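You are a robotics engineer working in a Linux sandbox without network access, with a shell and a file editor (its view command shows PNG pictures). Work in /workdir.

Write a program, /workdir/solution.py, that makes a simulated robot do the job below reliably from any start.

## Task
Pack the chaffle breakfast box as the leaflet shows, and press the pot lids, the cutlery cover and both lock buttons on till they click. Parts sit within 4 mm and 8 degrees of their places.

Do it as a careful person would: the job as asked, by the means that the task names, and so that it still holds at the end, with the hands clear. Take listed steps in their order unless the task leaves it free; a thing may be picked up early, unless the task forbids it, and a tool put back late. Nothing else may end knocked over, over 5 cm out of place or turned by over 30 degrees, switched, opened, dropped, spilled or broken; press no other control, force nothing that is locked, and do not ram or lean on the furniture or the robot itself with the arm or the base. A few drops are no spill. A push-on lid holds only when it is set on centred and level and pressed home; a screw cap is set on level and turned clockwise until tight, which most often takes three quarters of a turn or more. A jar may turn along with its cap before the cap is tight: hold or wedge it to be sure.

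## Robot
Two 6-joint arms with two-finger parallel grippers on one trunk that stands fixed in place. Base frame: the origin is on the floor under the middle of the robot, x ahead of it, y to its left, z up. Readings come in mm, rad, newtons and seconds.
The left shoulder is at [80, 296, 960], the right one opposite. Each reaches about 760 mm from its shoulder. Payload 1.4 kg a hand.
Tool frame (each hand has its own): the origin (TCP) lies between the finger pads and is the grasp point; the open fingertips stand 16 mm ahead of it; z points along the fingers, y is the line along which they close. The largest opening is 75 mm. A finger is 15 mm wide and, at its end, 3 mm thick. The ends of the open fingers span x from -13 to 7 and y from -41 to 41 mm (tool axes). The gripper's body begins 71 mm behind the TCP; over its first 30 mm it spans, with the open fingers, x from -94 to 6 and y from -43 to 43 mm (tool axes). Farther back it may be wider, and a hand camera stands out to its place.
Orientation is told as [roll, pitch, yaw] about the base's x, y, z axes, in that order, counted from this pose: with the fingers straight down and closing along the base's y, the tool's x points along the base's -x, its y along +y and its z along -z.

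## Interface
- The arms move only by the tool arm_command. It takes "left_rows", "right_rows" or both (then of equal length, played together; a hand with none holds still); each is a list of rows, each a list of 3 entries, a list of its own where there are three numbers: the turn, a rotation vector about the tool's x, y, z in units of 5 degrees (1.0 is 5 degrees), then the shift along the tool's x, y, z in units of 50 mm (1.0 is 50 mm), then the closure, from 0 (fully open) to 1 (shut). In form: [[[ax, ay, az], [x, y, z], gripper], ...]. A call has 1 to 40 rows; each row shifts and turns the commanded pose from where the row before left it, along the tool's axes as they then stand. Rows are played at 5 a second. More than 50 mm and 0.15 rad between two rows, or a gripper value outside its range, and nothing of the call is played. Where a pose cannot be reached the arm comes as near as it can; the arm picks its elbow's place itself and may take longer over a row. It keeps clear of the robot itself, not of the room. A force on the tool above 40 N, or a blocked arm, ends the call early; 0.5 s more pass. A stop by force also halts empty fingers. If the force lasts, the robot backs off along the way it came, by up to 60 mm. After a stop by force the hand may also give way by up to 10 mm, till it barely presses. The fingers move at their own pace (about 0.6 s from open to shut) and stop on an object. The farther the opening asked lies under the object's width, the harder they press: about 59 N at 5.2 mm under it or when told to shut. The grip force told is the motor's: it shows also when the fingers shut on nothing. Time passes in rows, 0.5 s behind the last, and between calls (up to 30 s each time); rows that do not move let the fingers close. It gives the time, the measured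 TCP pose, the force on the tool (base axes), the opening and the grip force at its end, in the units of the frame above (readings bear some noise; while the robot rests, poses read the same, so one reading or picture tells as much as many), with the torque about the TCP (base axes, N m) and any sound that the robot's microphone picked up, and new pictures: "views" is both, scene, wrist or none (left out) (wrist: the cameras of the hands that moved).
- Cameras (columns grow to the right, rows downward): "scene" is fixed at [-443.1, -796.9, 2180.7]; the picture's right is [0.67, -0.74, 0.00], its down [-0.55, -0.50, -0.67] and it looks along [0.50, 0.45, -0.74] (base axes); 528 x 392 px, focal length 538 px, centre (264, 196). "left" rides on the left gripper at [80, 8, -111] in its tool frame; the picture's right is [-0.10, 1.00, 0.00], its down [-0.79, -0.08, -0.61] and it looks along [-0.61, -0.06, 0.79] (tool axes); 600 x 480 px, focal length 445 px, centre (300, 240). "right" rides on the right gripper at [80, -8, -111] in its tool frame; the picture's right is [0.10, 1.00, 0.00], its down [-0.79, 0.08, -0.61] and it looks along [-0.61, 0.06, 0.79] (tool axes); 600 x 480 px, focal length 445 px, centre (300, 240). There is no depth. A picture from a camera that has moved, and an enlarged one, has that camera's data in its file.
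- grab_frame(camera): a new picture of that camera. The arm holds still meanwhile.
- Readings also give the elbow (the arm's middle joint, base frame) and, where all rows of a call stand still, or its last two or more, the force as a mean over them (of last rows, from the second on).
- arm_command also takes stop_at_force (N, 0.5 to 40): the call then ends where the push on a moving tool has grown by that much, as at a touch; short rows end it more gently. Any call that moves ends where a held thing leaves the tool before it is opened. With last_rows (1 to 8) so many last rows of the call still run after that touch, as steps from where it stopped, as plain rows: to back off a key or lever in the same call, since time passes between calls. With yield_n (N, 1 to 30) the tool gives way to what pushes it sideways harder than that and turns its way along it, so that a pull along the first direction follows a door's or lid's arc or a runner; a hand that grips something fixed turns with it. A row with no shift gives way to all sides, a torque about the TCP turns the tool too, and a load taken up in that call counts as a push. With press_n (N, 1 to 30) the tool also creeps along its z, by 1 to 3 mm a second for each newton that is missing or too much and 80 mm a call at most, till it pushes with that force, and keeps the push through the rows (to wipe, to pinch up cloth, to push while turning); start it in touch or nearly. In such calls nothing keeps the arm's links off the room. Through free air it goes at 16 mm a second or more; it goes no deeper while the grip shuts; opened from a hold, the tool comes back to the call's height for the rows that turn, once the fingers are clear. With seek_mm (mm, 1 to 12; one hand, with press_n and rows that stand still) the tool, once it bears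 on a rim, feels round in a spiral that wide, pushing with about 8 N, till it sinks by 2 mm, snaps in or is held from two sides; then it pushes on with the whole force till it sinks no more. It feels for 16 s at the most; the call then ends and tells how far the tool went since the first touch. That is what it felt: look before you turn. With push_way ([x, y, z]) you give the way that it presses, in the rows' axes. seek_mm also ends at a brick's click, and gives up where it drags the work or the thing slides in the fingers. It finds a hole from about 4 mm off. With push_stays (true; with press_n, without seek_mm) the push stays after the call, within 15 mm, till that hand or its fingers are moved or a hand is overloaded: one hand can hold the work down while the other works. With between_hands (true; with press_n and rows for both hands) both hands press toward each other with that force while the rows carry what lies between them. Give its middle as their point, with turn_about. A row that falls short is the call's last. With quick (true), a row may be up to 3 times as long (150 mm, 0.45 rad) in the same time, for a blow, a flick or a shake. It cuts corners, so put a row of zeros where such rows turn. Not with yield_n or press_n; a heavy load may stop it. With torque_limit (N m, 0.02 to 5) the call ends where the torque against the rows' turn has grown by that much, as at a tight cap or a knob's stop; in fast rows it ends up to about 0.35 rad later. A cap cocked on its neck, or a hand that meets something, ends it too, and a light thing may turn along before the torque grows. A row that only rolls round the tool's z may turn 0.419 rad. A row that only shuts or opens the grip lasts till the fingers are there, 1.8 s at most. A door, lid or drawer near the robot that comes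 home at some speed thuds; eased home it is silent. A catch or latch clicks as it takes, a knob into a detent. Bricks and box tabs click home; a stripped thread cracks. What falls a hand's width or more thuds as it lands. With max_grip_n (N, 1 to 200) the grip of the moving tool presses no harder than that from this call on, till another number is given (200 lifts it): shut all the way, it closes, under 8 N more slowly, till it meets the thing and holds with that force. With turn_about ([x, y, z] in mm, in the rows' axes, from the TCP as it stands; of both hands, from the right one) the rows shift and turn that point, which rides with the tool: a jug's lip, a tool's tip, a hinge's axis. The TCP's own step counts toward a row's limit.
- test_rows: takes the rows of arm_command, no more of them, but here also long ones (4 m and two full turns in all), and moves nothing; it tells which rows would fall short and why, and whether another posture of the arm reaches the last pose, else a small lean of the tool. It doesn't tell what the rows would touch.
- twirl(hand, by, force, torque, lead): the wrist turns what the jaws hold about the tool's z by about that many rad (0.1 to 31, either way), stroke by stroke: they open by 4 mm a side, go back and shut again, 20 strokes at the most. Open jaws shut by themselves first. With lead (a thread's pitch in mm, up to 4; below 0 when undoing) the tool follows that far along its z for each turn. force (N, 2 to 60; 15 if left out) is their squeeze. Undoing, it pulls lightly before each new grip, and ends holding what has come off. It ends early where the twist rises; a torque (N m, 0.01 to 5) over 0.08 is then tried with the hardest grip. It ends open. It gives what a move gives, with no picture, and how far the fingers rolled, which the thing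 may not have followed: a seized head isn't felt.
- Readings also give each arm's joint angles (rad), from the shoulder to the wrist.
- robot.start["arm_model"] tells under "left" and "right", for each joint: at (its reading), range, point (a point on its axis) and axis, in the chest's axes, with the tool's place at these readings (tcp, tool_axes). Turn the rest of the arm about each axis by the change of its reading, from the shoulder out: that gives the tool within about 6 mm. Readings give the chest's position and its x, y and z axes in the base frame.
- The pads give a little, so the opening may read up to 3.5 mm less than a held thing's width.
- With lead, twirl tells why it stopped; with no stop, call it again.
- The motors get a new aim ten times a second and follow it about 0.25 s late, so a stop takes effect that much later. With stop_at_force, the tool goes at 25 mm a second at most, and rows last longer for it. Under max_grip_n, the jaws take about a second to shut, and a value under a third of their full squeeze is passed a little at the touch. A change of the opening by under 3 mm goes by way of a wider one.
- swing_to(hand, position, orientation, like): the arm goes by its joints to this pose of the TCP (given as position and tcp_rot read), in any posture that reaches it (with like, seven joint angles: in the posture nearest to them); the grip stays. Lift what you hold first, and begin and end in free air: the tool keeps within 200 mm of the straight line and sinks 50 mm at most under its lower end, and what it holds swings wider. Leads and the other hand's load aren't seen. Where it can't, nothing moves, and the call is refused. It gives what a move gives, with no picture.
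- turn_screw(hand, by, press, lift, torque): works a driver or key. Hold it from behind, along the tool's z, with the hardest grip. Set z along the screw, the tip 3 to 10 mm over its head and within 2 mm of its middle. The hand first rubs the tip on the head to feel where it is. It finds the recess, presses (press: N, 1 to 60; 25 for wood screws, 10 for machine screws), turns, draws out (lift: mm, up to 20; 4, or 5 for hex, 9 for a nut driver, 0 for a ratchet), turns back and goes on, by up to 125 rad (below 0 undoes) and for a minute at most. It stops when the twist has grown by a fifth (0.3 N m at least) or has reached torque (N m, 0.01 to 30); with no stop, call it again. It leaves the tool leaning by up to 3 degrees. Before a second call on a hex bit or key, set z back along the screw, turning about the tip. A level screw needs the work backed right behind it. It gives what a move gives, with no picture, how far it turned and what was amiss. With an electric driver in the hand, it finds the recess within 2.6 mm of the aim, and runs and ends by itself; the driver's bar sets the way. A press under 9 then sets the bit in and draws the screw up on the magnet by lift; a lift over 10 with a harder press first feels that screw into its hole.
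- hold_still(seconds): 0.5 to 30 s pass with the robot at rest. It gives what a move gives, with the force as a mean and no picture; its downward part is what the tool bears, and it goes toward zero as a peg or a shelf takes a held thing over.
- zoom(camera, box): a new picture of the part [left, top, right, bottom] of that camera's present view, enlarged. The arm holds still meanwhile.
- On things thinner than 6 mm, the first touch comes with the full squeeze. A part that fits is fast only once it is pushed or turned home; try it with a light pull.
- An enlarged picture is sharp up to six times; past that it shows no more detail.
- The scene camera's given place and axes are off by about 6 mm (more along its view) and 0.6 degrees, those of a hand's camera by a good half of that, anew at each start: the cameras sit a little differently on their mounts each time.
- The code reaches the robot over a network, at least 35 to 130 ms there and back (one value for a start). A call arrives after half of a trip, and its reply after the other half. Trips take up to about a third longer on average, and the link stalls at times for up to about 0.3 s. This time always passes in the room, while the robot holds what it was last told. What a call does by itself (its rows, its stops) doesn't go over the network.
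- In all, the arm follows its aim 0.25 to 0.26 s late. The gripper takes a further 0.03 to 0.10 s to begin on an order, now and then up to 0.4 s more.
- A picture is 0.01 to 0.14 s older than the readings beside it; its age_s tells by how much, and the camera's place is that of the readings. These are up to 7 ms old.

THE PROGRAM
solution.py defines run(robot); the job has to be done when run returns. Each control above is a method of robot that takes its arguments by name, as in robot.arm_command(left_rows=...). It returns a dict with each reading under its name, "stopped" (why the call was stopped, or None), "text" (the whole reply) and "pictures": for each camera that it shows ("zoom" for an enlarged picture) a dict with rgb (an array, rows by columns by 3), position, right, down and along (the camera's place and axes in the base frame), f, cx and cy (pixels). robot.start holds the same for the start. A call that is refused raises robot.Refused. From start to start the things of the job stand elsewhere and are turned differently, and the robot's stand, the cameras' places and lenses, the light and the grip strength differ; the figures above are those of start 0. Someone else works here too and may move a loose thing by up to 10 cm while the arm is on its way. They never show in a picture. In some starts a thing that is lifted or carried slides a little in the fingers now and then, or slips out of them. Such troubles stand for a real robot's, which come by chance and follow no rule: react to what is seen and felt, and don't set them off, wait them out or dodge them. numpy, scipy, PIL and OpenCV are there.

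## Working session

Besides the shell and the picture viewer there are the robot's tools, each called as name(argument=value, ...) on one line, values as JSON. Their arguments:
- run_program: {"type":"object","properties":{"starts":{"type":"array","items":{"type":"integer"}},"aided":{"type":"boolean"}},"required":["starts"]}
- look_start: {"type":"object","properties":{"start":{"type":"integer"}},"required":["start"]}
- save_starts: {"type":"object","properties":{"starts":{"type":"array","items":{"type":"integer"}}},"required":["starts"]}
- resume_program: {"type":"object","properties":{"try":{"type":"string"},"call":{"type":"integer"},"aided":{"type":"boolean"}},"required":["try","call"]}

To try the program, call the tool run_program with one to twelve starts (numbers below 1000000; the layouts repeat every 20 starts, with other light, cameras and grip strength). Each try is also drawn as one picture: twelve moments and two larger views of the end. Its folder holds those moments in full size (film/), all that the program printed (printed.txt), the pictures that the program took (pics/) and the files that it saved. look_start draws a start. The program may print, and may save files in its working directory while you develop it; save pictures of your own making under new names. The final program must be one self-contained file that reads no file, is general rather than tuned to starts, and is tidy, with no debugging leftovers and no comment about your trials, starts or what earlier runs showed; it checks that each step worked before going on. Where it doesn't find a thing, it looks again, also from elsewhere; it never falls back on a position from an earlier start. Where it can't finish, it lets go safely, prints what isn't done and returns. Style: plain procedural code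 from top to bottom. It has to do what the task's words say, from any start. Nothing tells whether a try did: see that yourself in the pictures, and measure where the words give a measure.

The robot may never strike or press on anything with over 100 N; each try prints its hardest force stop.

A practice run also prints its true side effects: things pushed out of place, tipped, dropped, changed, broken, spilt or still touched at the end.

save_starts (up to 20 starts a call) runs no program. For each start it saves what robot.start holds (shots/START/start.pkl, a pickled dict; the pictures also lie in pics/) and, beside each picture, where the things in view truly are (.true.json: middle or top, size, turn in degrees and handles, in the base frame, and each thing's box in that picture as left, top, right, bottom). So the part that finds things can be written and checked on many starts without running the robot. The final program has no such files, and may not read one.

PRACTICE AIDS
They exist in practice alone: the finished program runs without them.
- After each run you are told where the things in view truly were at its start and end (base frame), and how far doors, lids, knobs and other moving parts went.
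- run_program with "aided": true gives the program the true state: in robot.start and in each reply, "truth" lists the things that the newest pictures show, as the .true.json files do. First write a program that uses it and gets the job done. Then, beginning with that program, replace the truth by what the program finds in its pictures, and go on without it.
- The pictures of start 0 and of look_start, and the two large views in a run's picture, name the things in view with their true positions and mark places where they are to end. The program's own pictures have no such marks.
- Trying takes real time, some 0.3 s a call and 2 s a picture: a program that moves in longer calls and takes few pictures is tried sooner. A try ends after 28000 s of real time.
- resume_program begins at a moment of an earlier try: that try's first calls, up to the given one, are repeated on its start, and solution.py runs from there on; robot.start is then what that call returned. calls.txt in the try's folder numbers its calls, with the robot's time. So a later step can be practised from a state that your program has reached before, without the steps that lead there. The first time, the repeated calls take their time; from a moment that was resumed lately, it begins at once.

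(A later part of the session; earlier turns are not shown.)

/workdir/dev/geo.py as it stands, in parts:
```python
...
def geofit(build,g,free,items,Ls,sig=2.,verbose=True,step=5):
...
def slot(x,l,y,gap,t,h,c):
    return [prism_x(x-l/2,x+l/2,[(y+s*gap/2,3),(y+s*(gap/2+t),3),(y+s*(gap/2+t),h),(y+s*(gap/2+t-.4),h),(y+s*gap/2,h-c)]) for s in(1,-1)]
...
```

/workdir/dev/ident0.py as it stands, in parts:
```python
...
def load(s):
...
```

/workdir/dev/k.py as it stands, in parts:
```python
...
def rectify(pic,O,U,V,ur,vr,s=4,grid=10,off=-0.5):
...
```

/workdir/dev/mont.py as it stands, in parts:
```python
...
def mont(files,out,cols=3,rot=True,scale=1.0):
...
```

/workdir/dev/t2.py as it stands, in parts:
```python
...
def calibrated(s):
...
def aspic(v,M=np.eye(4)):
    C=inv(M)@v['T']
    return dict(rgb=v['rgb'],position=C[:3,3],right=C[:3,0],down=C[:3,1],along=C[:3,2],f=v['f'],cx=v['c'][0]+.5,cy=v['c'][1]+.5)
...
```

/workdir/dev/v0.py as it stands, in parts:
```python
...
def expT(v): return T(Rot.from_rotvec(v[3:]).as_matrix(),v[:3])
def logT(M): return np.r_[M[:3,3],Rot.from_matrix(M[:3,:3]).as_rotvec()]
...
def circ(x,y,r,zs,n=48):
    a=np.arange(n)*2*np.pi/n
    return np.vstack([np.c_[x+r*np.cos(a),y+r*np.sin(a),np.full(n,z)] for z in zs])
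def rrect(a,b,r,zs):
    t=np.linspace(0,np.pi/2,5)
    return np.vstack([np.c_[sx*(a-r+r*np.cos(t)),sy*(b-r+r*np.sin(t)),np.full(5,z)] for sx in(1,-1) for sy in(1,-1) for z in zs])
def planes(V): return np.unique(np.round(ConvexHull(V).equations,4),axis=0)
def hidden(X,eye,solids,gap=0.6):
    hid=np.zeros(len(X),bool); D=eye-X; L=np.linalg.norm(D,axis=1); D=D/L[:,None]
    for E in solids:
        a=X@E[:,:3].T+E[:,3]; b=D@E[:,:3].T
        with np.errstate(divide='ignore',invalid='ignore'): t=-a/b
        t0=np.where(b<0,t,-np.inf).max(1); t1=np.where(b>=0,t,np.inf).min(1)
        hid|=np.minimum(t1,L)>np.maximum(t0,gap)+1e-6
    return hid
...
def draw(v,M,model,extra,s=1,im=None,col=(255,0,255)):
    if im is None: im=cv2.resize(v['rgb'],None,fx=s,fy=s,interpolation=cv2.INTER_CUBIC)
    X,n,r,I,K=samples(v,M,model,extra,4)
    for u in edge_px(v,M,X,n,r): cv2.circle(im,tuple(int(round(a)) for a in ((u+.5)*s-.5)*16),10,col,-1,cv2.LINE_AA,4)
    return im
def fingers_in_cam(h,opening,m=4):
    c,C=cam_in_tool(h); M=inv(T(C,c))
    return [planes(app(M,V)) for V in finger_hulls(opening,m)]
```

View /tmp/m.png

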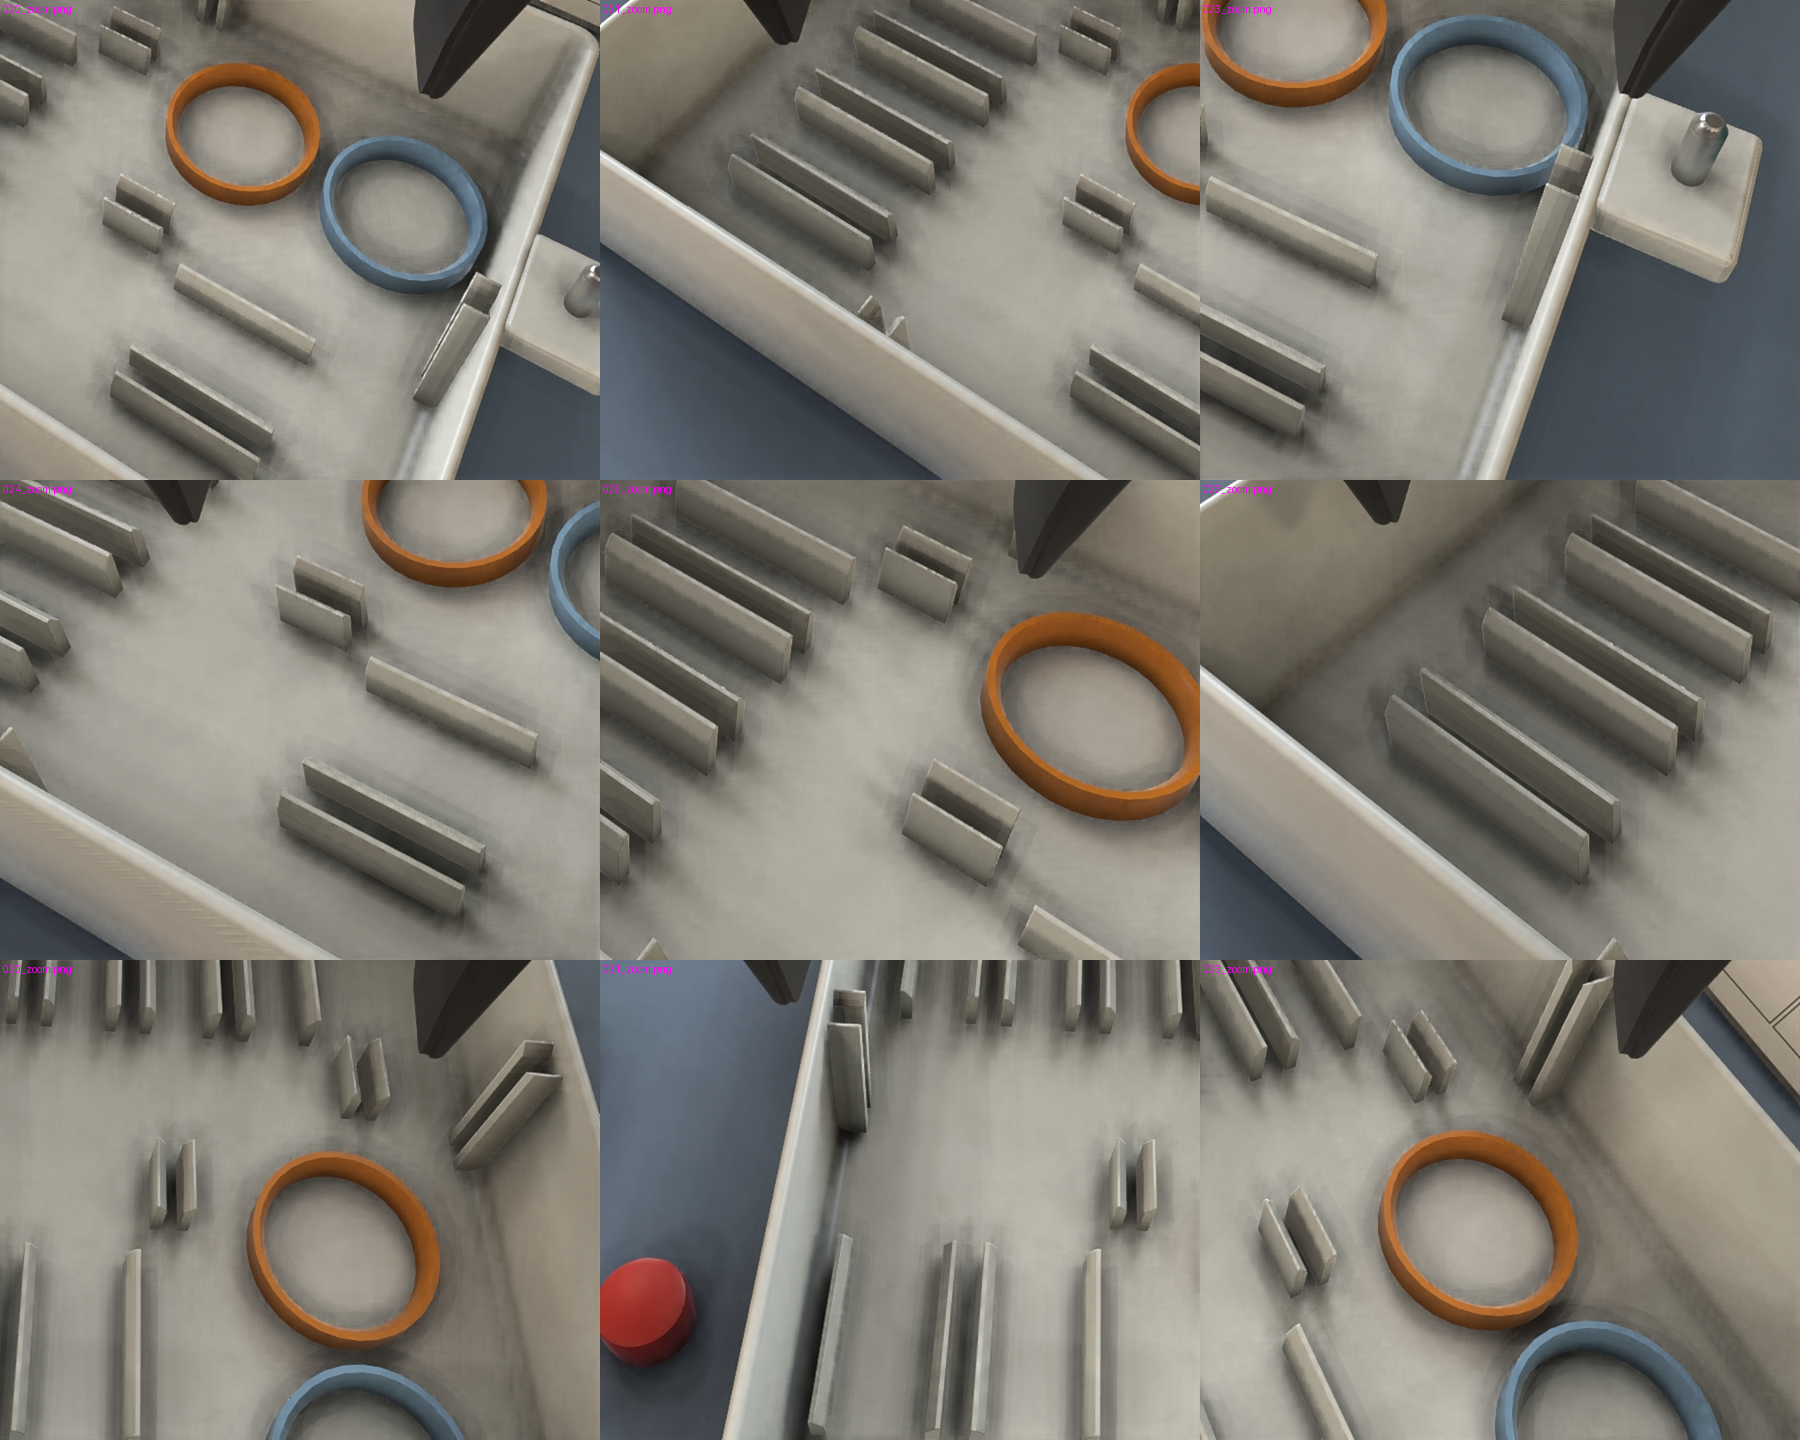

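```bash
cd /workdir/dev; cat > geo2.py <<'E'
from geo import *
def guides(g):
    R=[]
    for s in (1,-1):
        for V in slot(0,g['wl'],0,g['dg'],g['dt'],g['wh'],g['wc']): R.append(np.c_[V[:,1],s*(g['b']-g['w']-g['wl']/2+V[:,0]),V[:,2]])
    R+=slot(-(g['a']-g['w']-g['wl']/2),g['wl'],g['dy0'],g['dg'],g['dt'],g['wh'],g['wc'])
    R+=slot((g['a']-g['w']-g['wl']/2),g['wl'],g['dy1'],g['dg'],g['dt'],g['wh'],g['wc'])
    return R
def box(g):
    a,b,H,w,e=g['a'],g['b'],g['H'],g['w'],g['e']
    lines=[(rrect(a-e,b-e,g['cr']-e,(e,H-e)),e),(rrect(a-g['wi'],b-g['wi'],max(.5,g['cr']-w),(H-.5,)),0)]
    solids=[cub(-a+2,a-2,s*(b-w+.5),s*(b-.5),.5,H-1) for s in(1,-1)]+[cub(s*(a-w+.5),s*(a-.5),-b+2,b-2,.5,H-1) for s in(1,-1)]+[cub(-a+2,a-2,-b+2,b-2,.5,1.5)]
    for x in (g['x1'],g['x2']):
        lines+=[(circ(x,g['ry'],g['ro'],(g['fl'],g['rh'])),0),(circ(x,g['ry'],g['ri'],(g['rh'],)),0)]
    for s in (1,-1):
        lines+=[(cub(s*(a-1),s*(g['ta']-1),-g['tb']+1,g['tb']-1,g['t0']+1,g['t1']-1),1),(circ(s*g['px'],0,g['pr']-1,(g['t1']+.5,g['ph']-1),16),1)]
        solids+=[cub(s*(a-2.6),s*(g['ta']-.7),-g['tb']+.7,g['tb']-.7,g['t0']+.7,g['t1']-.3)]
    if g.get('ribs'):
        R=[]
        for k in range(4): R+=slot(g['cx'],g['cl'],g[f'cy{k}'],g['cg'],g['ct'],g['ch'],g['cc'])
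        for k in range(2): R+=slot(g['sx'],g['sl'],g[f'sy{k}'],g['sg'],g['ct'],g['sh'],g['cc'])
        for k in range(2): R+=slot(g[f'dx{k}'],g['dl'],g[f'dy{k}'],g['dg'],g['dt'],g['dh'],g['cc'])
        R+=guides(g)
        lines+=[(V,0) for V in R]; solids+=[V.mean(0)+(V-V.mean(0))*.9 for V in R]
    return dict(lines=lines,solids=[planes(V) for V in solids])
if __name__=='__main__':
    V=calibrated(3); g,Ms=pickle.load(open('geo3.pkl','rb'))
    Bs=np.array([logT(v['T']@M) for v,M in zip(V,Ms)]); B=expT(np.median(Bs,0))
    g.update(wi=3,w=3,ph=77)
    items=[[v,inv(v['T'])@B,fingers_in_cam(v['h'],75,6)] for v in V]
    geofit(box,g,[],items,(8,6,4,3,3))
    items=[it for it in items if fit(it[0],it[1],box(g),it[2],(2,))[2]>.6]; print(len(items))
    free=[k for k in g if k not in('b','e','w')]
    geofit(box,g,free,items,(3,3,2,2,2))
    pickle.dump((g,items),open('geo3b.pkl','wb'))
    ims=[]
    for z in (6,13):
        A=[];W=[]
        from sfm import fmask
        for v,M,ex in items:
            pic=aspic(dict(v,T=inv(M)))
            A.append(rectify(pic,[0,0,z],[1,0,0],[0,-1,0],(-115,115),(-85,85),4,0).astype(np.float32))
            X=np.stack(np.meshgrid(np.arange(-115,115,2.),-np.arange(-85,85,2.),[z]),-1).reshape(-1,3)
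            hid=hidden(X,inv(M)[:3,3],box(g)['solids'])|hidden(app(M,X),np.zeros(3),ex)
            W.append(cv2.resize((~hid).reshape(85,115).astype(np.float32),(920,680))[...,None]*(A[-1].sum(2,keepdims=True)>0))
        A=np.array(A); W=np.array(W); im=((A*W).sum(0)/np.maximum(W.sum(0),1e-3))
        im=np.clip(im+3*(im-cv2.GaussianBlur(im,(0,0),5)),0,255).astype(np.uint8)
        ims.append(rectify(dict(rgb=im,position=np.array([0,0,-1.]),right=[1,0,0],down=[0,1,0],along=[0,0,1],f=4,cx=460.5,cy=340.5),[0,0,0],[1,0,0],[0,1,0],(-115,115),(-85,85),4))
    mont(ims,'/tmp/m.png',2,rot=False)
E
OMP_NUM_THREADS=1 python3 geo2.py
```

```text
3 [0.17 0.24 0.24 0.22 0.29 0.22]
     [ 2.97  3.09 -0.27] [-0.3  -0.17 -0.16] [ 2.46  0.41 -0.37 -0.66  2.16 -3.06] [ 0.    0.03  0.05  0.31  0.19 -0.  ] [-0.11 -0.01  0.01 -0.01 -0.   -0.06] [ 0.    0.   -0.   -0.    0.03 -0.  ]
     [ 1.27  1.12 10.67] [-0.41 -0.03 -0.06] [-1.04  0.29 -0.91  4.38  1.07  1.  ] [ 0.    0.05  0.14  0.21  0.06 -0.  ] [-0.11 -0.03 -0.01 -0.01 -0.05 -0.06] [ 0.    0.   -0.    0.02  0.22 -0.  ]
med 0.47496798634529114 {}
44
med 0.22333432734012604 {'a': 111.21, 'H': 60.96, 'cr': 6.65, 'ie': -0.52, 'x1': 29.6, 'x2': 81.22, 'ry': 38.41, 'ro': 23.33, 'ri': 23.33, 'rh': 9.75, 'fl': 2.02, 'ta': 134.3, 'tb': 13.81, 't0': 52.97, 't1': 60.52, 'px': 123.5, 'pr': 2.89, 'ph': 74.86, 'wi': 2.43}
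```

View /tmp/m.png

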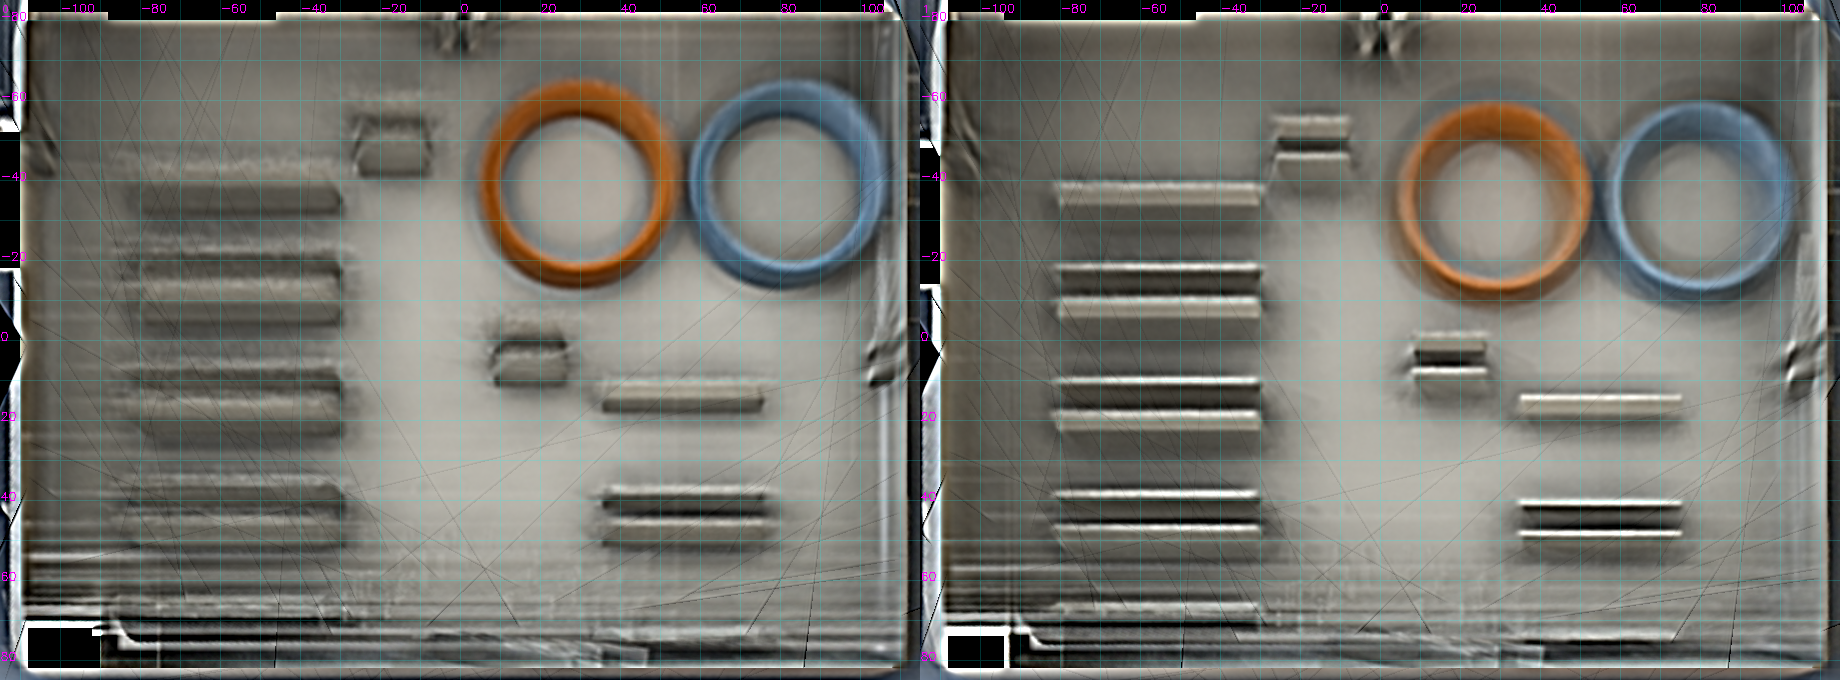

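```bash
cd /workdir/dev; cat > geo3.py <<'E'
from geo2 import *
g,items=pickle.load(open('geo3b.pkl','rb'))
g.update(ribs=1,ri=20.5,rh=11,fl=3,cx=-56.3,cl=51,cy0=28.3,cy1=0,cy2=-28.3,cy3=-56.7,cg=15.5,ct=2.5,ch=14,cc=3,sx=54.7,sl=41,sy0=-27.5,sy1=-61.4,sg=21.5,sh=10,
 dx0=-17.5,dy0=50,dx1=17,dy1=-4.5,dl=18,dg=4,dt=2.5,dh=14,wl=6,wh=52,wc=5)
free=[k for k in g if k not in('b','e','w','ribs','ie')]
geofit(box,g,free,items,(3,2,2,2,2,2),sig=1,step=4)
geofit(box,g,free,items,(2,2,2),sig=1,step=4)
pickle.dump((g,items),open('geo3c.pkl','wb'))
ims=[]
for i in (5,12,26,40):
    v,M,ex=items[i]; im=draw(v,M,box(g),ex,3); c=(px(v,app(M,[0,0,20]))*3).astype(int); x=np.clip(c[0]-450,0,900); y=np.clip(c[1]-330,0,780)
    ims.append(im[y:y+660,x:x+900])
mont(ims,'/tmp/m.png',2)
E
time OMP_NUM_THREADS=1 python3 geo3.py
```

```text
med 0.2506488561630249 {'a': 111.49, 'H': 61.38, 'cr': 6.99, 'x1': 29.58, 'x2': 81.82, 'ry': 38.45, 'ro': 23.27, 'ri': 22.25, 'rh': 10.4, 'fl': 2.2, 'ta': 134.45, 'tb': 13.78, 't0': 53.4, 't1': 61.07, 'px': 123.68, 'pr': 2.91, 'ph': 75.26, 'wi': 2.45, 'cx': -55.35, 'cl': 50.49, 'cy0': 26.53, 'cy1': -1.64, 'cy2': -29.74, 'cy3': -57.78, 'cg': 16.2, 'ct': 1.98, 'ch': 17.46, 'cc': 3.32, 'sx': 55.69, 'sl': 39.98, 'sy0': -28.02, 'sy1': -62.0, 'sg': 22.64, 'sh': 12.23, 'dx0': -17.03, 'dy0': 48.14, 'dx1': 17.31, 'dy1': -5.13, 'dl': 17.6, 'dg': 4.01, 'dt': 2.91, 'dh': 17.56, 'wl': 6.32, 'wh': 55.04, 'wc': 4.25}
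med 0.2519974112510681 {'a': 111.53, 'H': 61.49, 'cr': 7.08, 'x1': 29.71, 'x2': 81.8, 'ry': 38.54, 'ro': 23.38, 'ri': 22.99, 'rh': 10.0, 'fl': 2.38, 'ta': 134.49, 'tb': 13.77, 't0': 53.52, 't1': 61.22, 'px': 123.72, 'pr': 2.92, 'ph': 75.41, 'wi': 2.44, 'cx': -55.24, 'cl': 50.36, 'cy0': 26.08, 'cy1': -2.0, 'cy2': -30.07, 'cy3': -58.04, 'cg': 15.52, 'ct': 2.35, 'ch': 18.11, 'cc': 3.9, 'sx': 55.72, 'sl': 40.0, 'sy0': -27.78, 'sy1': -61.9, 'sg': 22.14, 'sh': 11.86, 'dx0': -16.99, 'dy0': 48.07, 'dx1': 17.31, 'dy1': -5.09, 'dl': 17.56, 'dg': 4.0, 'dt': 2.89, 'dh': 17.88, 'wl': 6.36, 'wh': 55.3, 'wc': 3.41}
real	0m34.735s
user	0m33.135s
sys	0m0.965s
```

View /tmp/m.png

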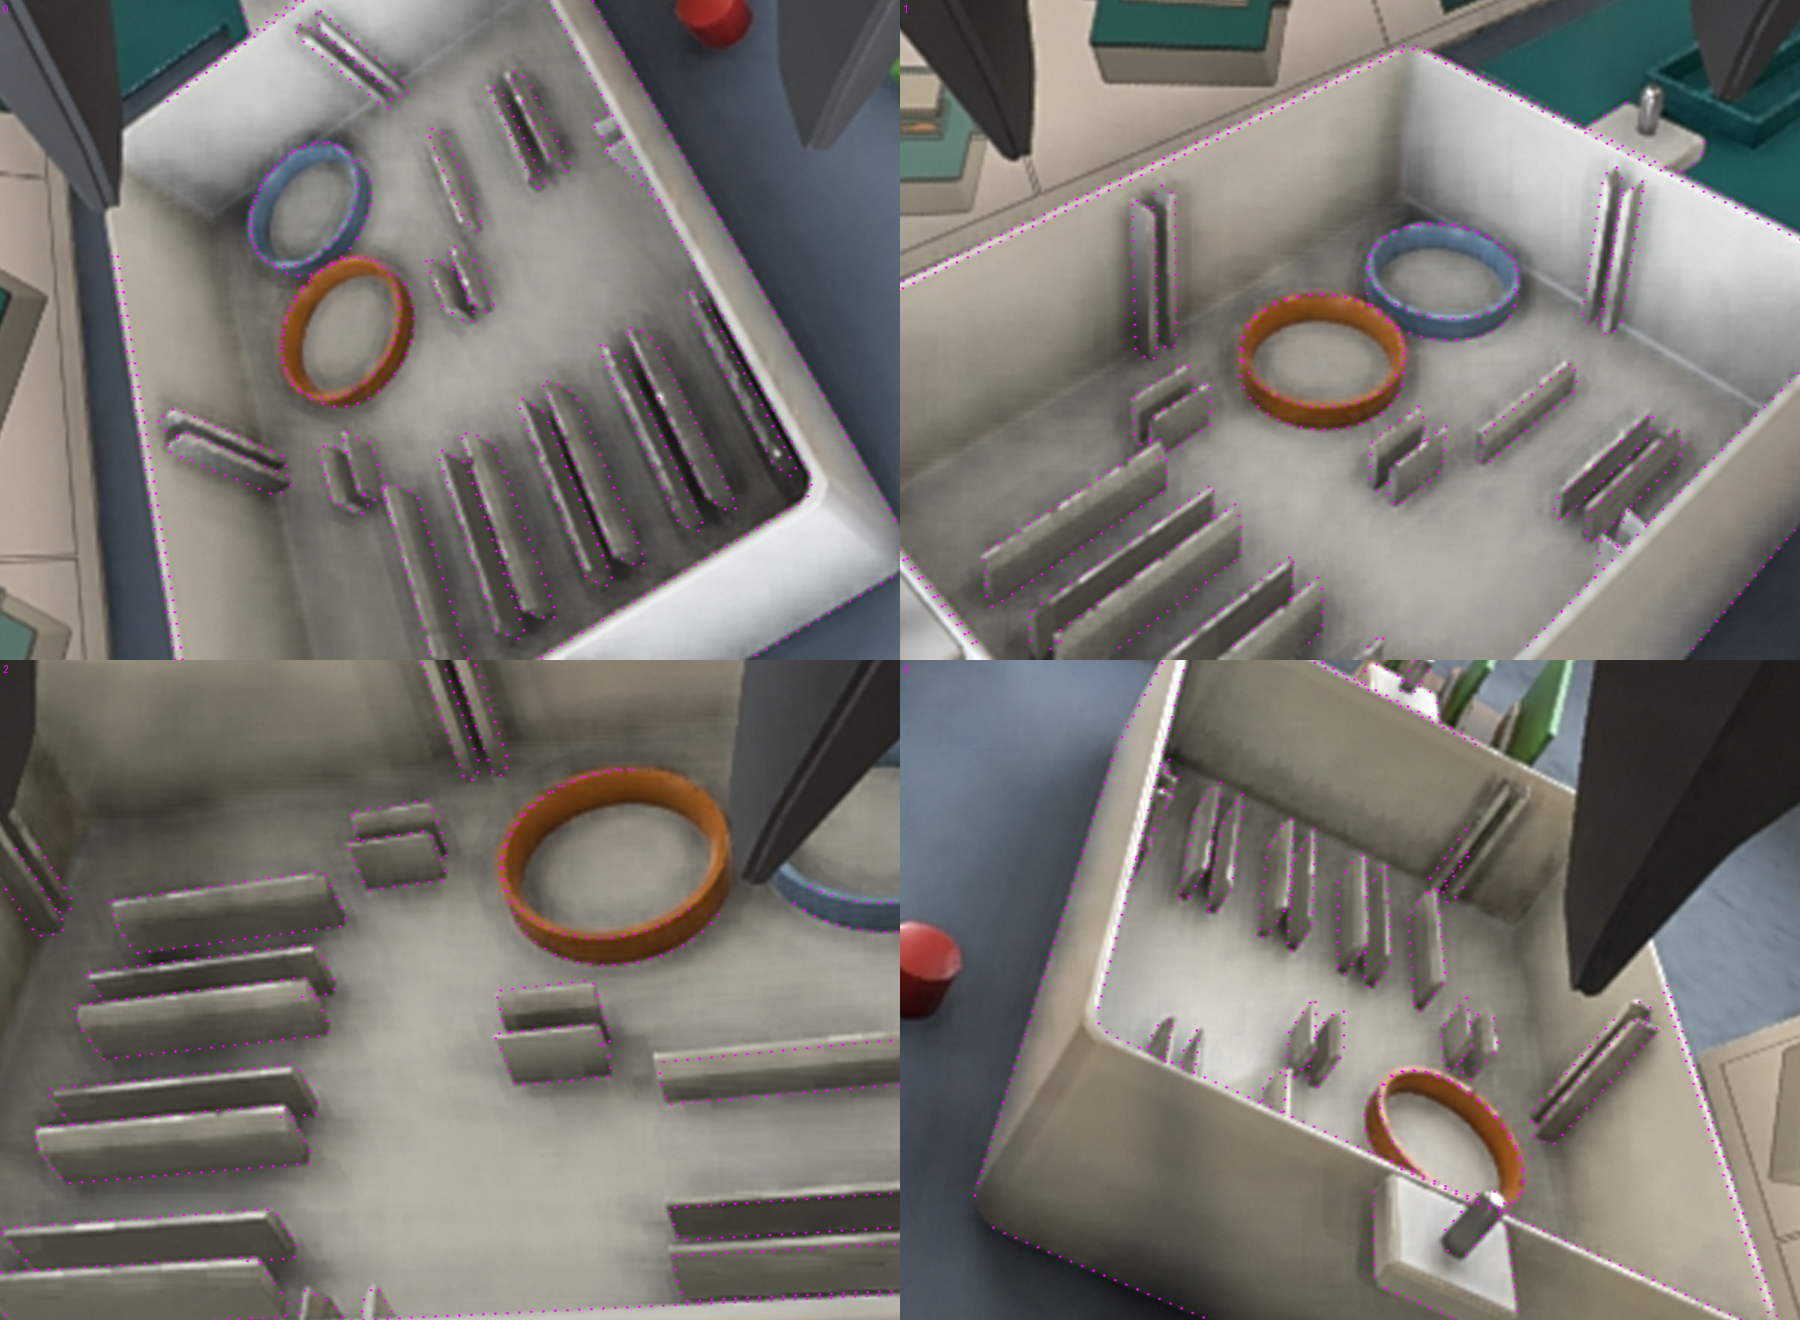

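```bash
cd /workdir/dev
cat > col0.py <<'E'
from geo2 import *
g,items=pickle.load(open('geo3c.pkl','rb'))
for v,M,ex in items[::4]:
    o=[]
    for X in ([0,-30,3],[29.6,38.5,3],[-30,-150,0],[150,-60,0]):
        u=px(v,app(M,X)).astype(int)
        if 0<u[0]<600 and 0<u[1]<480 and not hidden(np.array([X],float),inv(M)[:3,3],box(g)['solids'])[0] and not hidden(app(M,[X]),np.zeros(3),ex)[0]: o.append(np.median(v['rgb'][max(0,u[1]-3):u[1]+4,max(0,u[0]-3):u[0]+4].reshape(-1,3),0))
        else: o.append('-')
    print(v['h'],*o,v['rgb'].mean().round())
from PIL import Image
for s in range(20):
    o=[]
    for h in SIDE:
        a=np.array(Image.open(f'/workdir/shots/{s}/pics/000_{h}.png').convert('RGB')).astype(float).reshape(-1,3)+1
        l=np.log(a); m=(l[:,2]-l[:,0]>.1)&(l[:,2]-l[:,0]<.7)&(l[:,1]>4.2)&(l[:,2]>l[:,1]-.03)
        o.append(np.median(a[m],0)); o.append(np.median(l[m]-l[m][:,1:2],0)[[0,2]])
    print(s,*o)
E
OMP_NUM_THREADS=1 python3 col0.py
```

```text
left [170. 169. 161.] [158. 152. 145.] - - 94.0
left [176. 174. 166.] [164. 157. 149.] [ 96. 110. 126.] - 96.0
left [172. 170. 163.] [162. 156. 148.] - - 95.0
left [177. 175. 167.] [161. 155. 147.] - - 95.0
left [171. 169. 162.] [166. 160. 152.] - - 92.0
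left [163. 161. 155.] [159. 153. 146.] - - 92.0
right - [180. 173. 162.] - [ 82.  92. 102.] 94.0
right [185. 182. 170.] [169. 162. 151.] - [80. 89. 99.] 93.0
right [202. 199. 187.] [198. 190. 178.] - - 101.0
right [195. 191. 180.] [182. 176. 164.] - - 96.0
right [201. 199. 190.] [201. 196. 187.] - [70. 78. 85.] 90.0
0 [105. 119. 133.] [-0.12  0.11] [111. 124. 137.] [-0.11  0.1 ]
1 [106. 117. 131.] [-0.09  0.11] [ 91. 104. 114.] [-0.13  0.09]
2 [121. 133. 148.] [-0.09  0.1 ] [ 99. 110. 121.] [-0.1   0.09]
3 [ 93. 106. 124.] [-0.14  0.15] [ 94. 105. 118.] [-0.11  0.11]
4 [112. 122. 126.] [-0.08  0.04] [ 92. 101. 105.] [-0.1   0.04]
5 [107. 116. 130.] [-0.08  0.08] [100. 113. 125.] [-0.13  0.1 ]
6 [142. 151. 163.] [-0.06  0.08] [104. 113. 125.] [-0.09  0.1 ]
7 [121. 128. 135.] [-0.06  0.05] [101. 109. 116.] [-0.07  0.06]
8 [125. 141. 151.] [-0.12  0.07] [100. 112. 120.] [-0.11  0.06]
9 [117. 138. 157.] [-0.16  0.13] [105. 117. 126.] [-0.11  0.07]
10 [129. 148. 159.] [-0.13  0.06] [101. 111. 118.] [-0.1   0.05]
11 [111. 128. 145.] [-0.14  0.12] [ 99. 111. 122.] [-0.11  0.1 ]
12 [ 95. 104. 117.] [-0.1   0.11] [ 91. 100. 112.] [-0.1   0.11]
13 [105. 115. 125.] [-0.09  0.08] [ 89.  98. 104.] [-0.09  0.06]
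14 [104. 118. 135.] [-0.12  0.13] [ 98. 113. 129.] [-0.14  0.13]
15 [149. 171. 190.] [-0.14  0.1 ] [108. 122. 133.] [-0.12  0.08]
16 [113. 124. 135.] [-0.09  0.08] [ 89.  98. 105.] [-0.09  0.08]
17 [104. 109. 116.] [-0.06  0.06] [111. 123. 130.] [-0.09  0.06]
18 [142. 151. 167.] [-0.06  0.06] [ 93. 109. 121.] [-0.17  0.11]
19 [119. 130. 147.] [-0.1   0.12] [113. 123. 136.] [-0.08  0.1 ]
```

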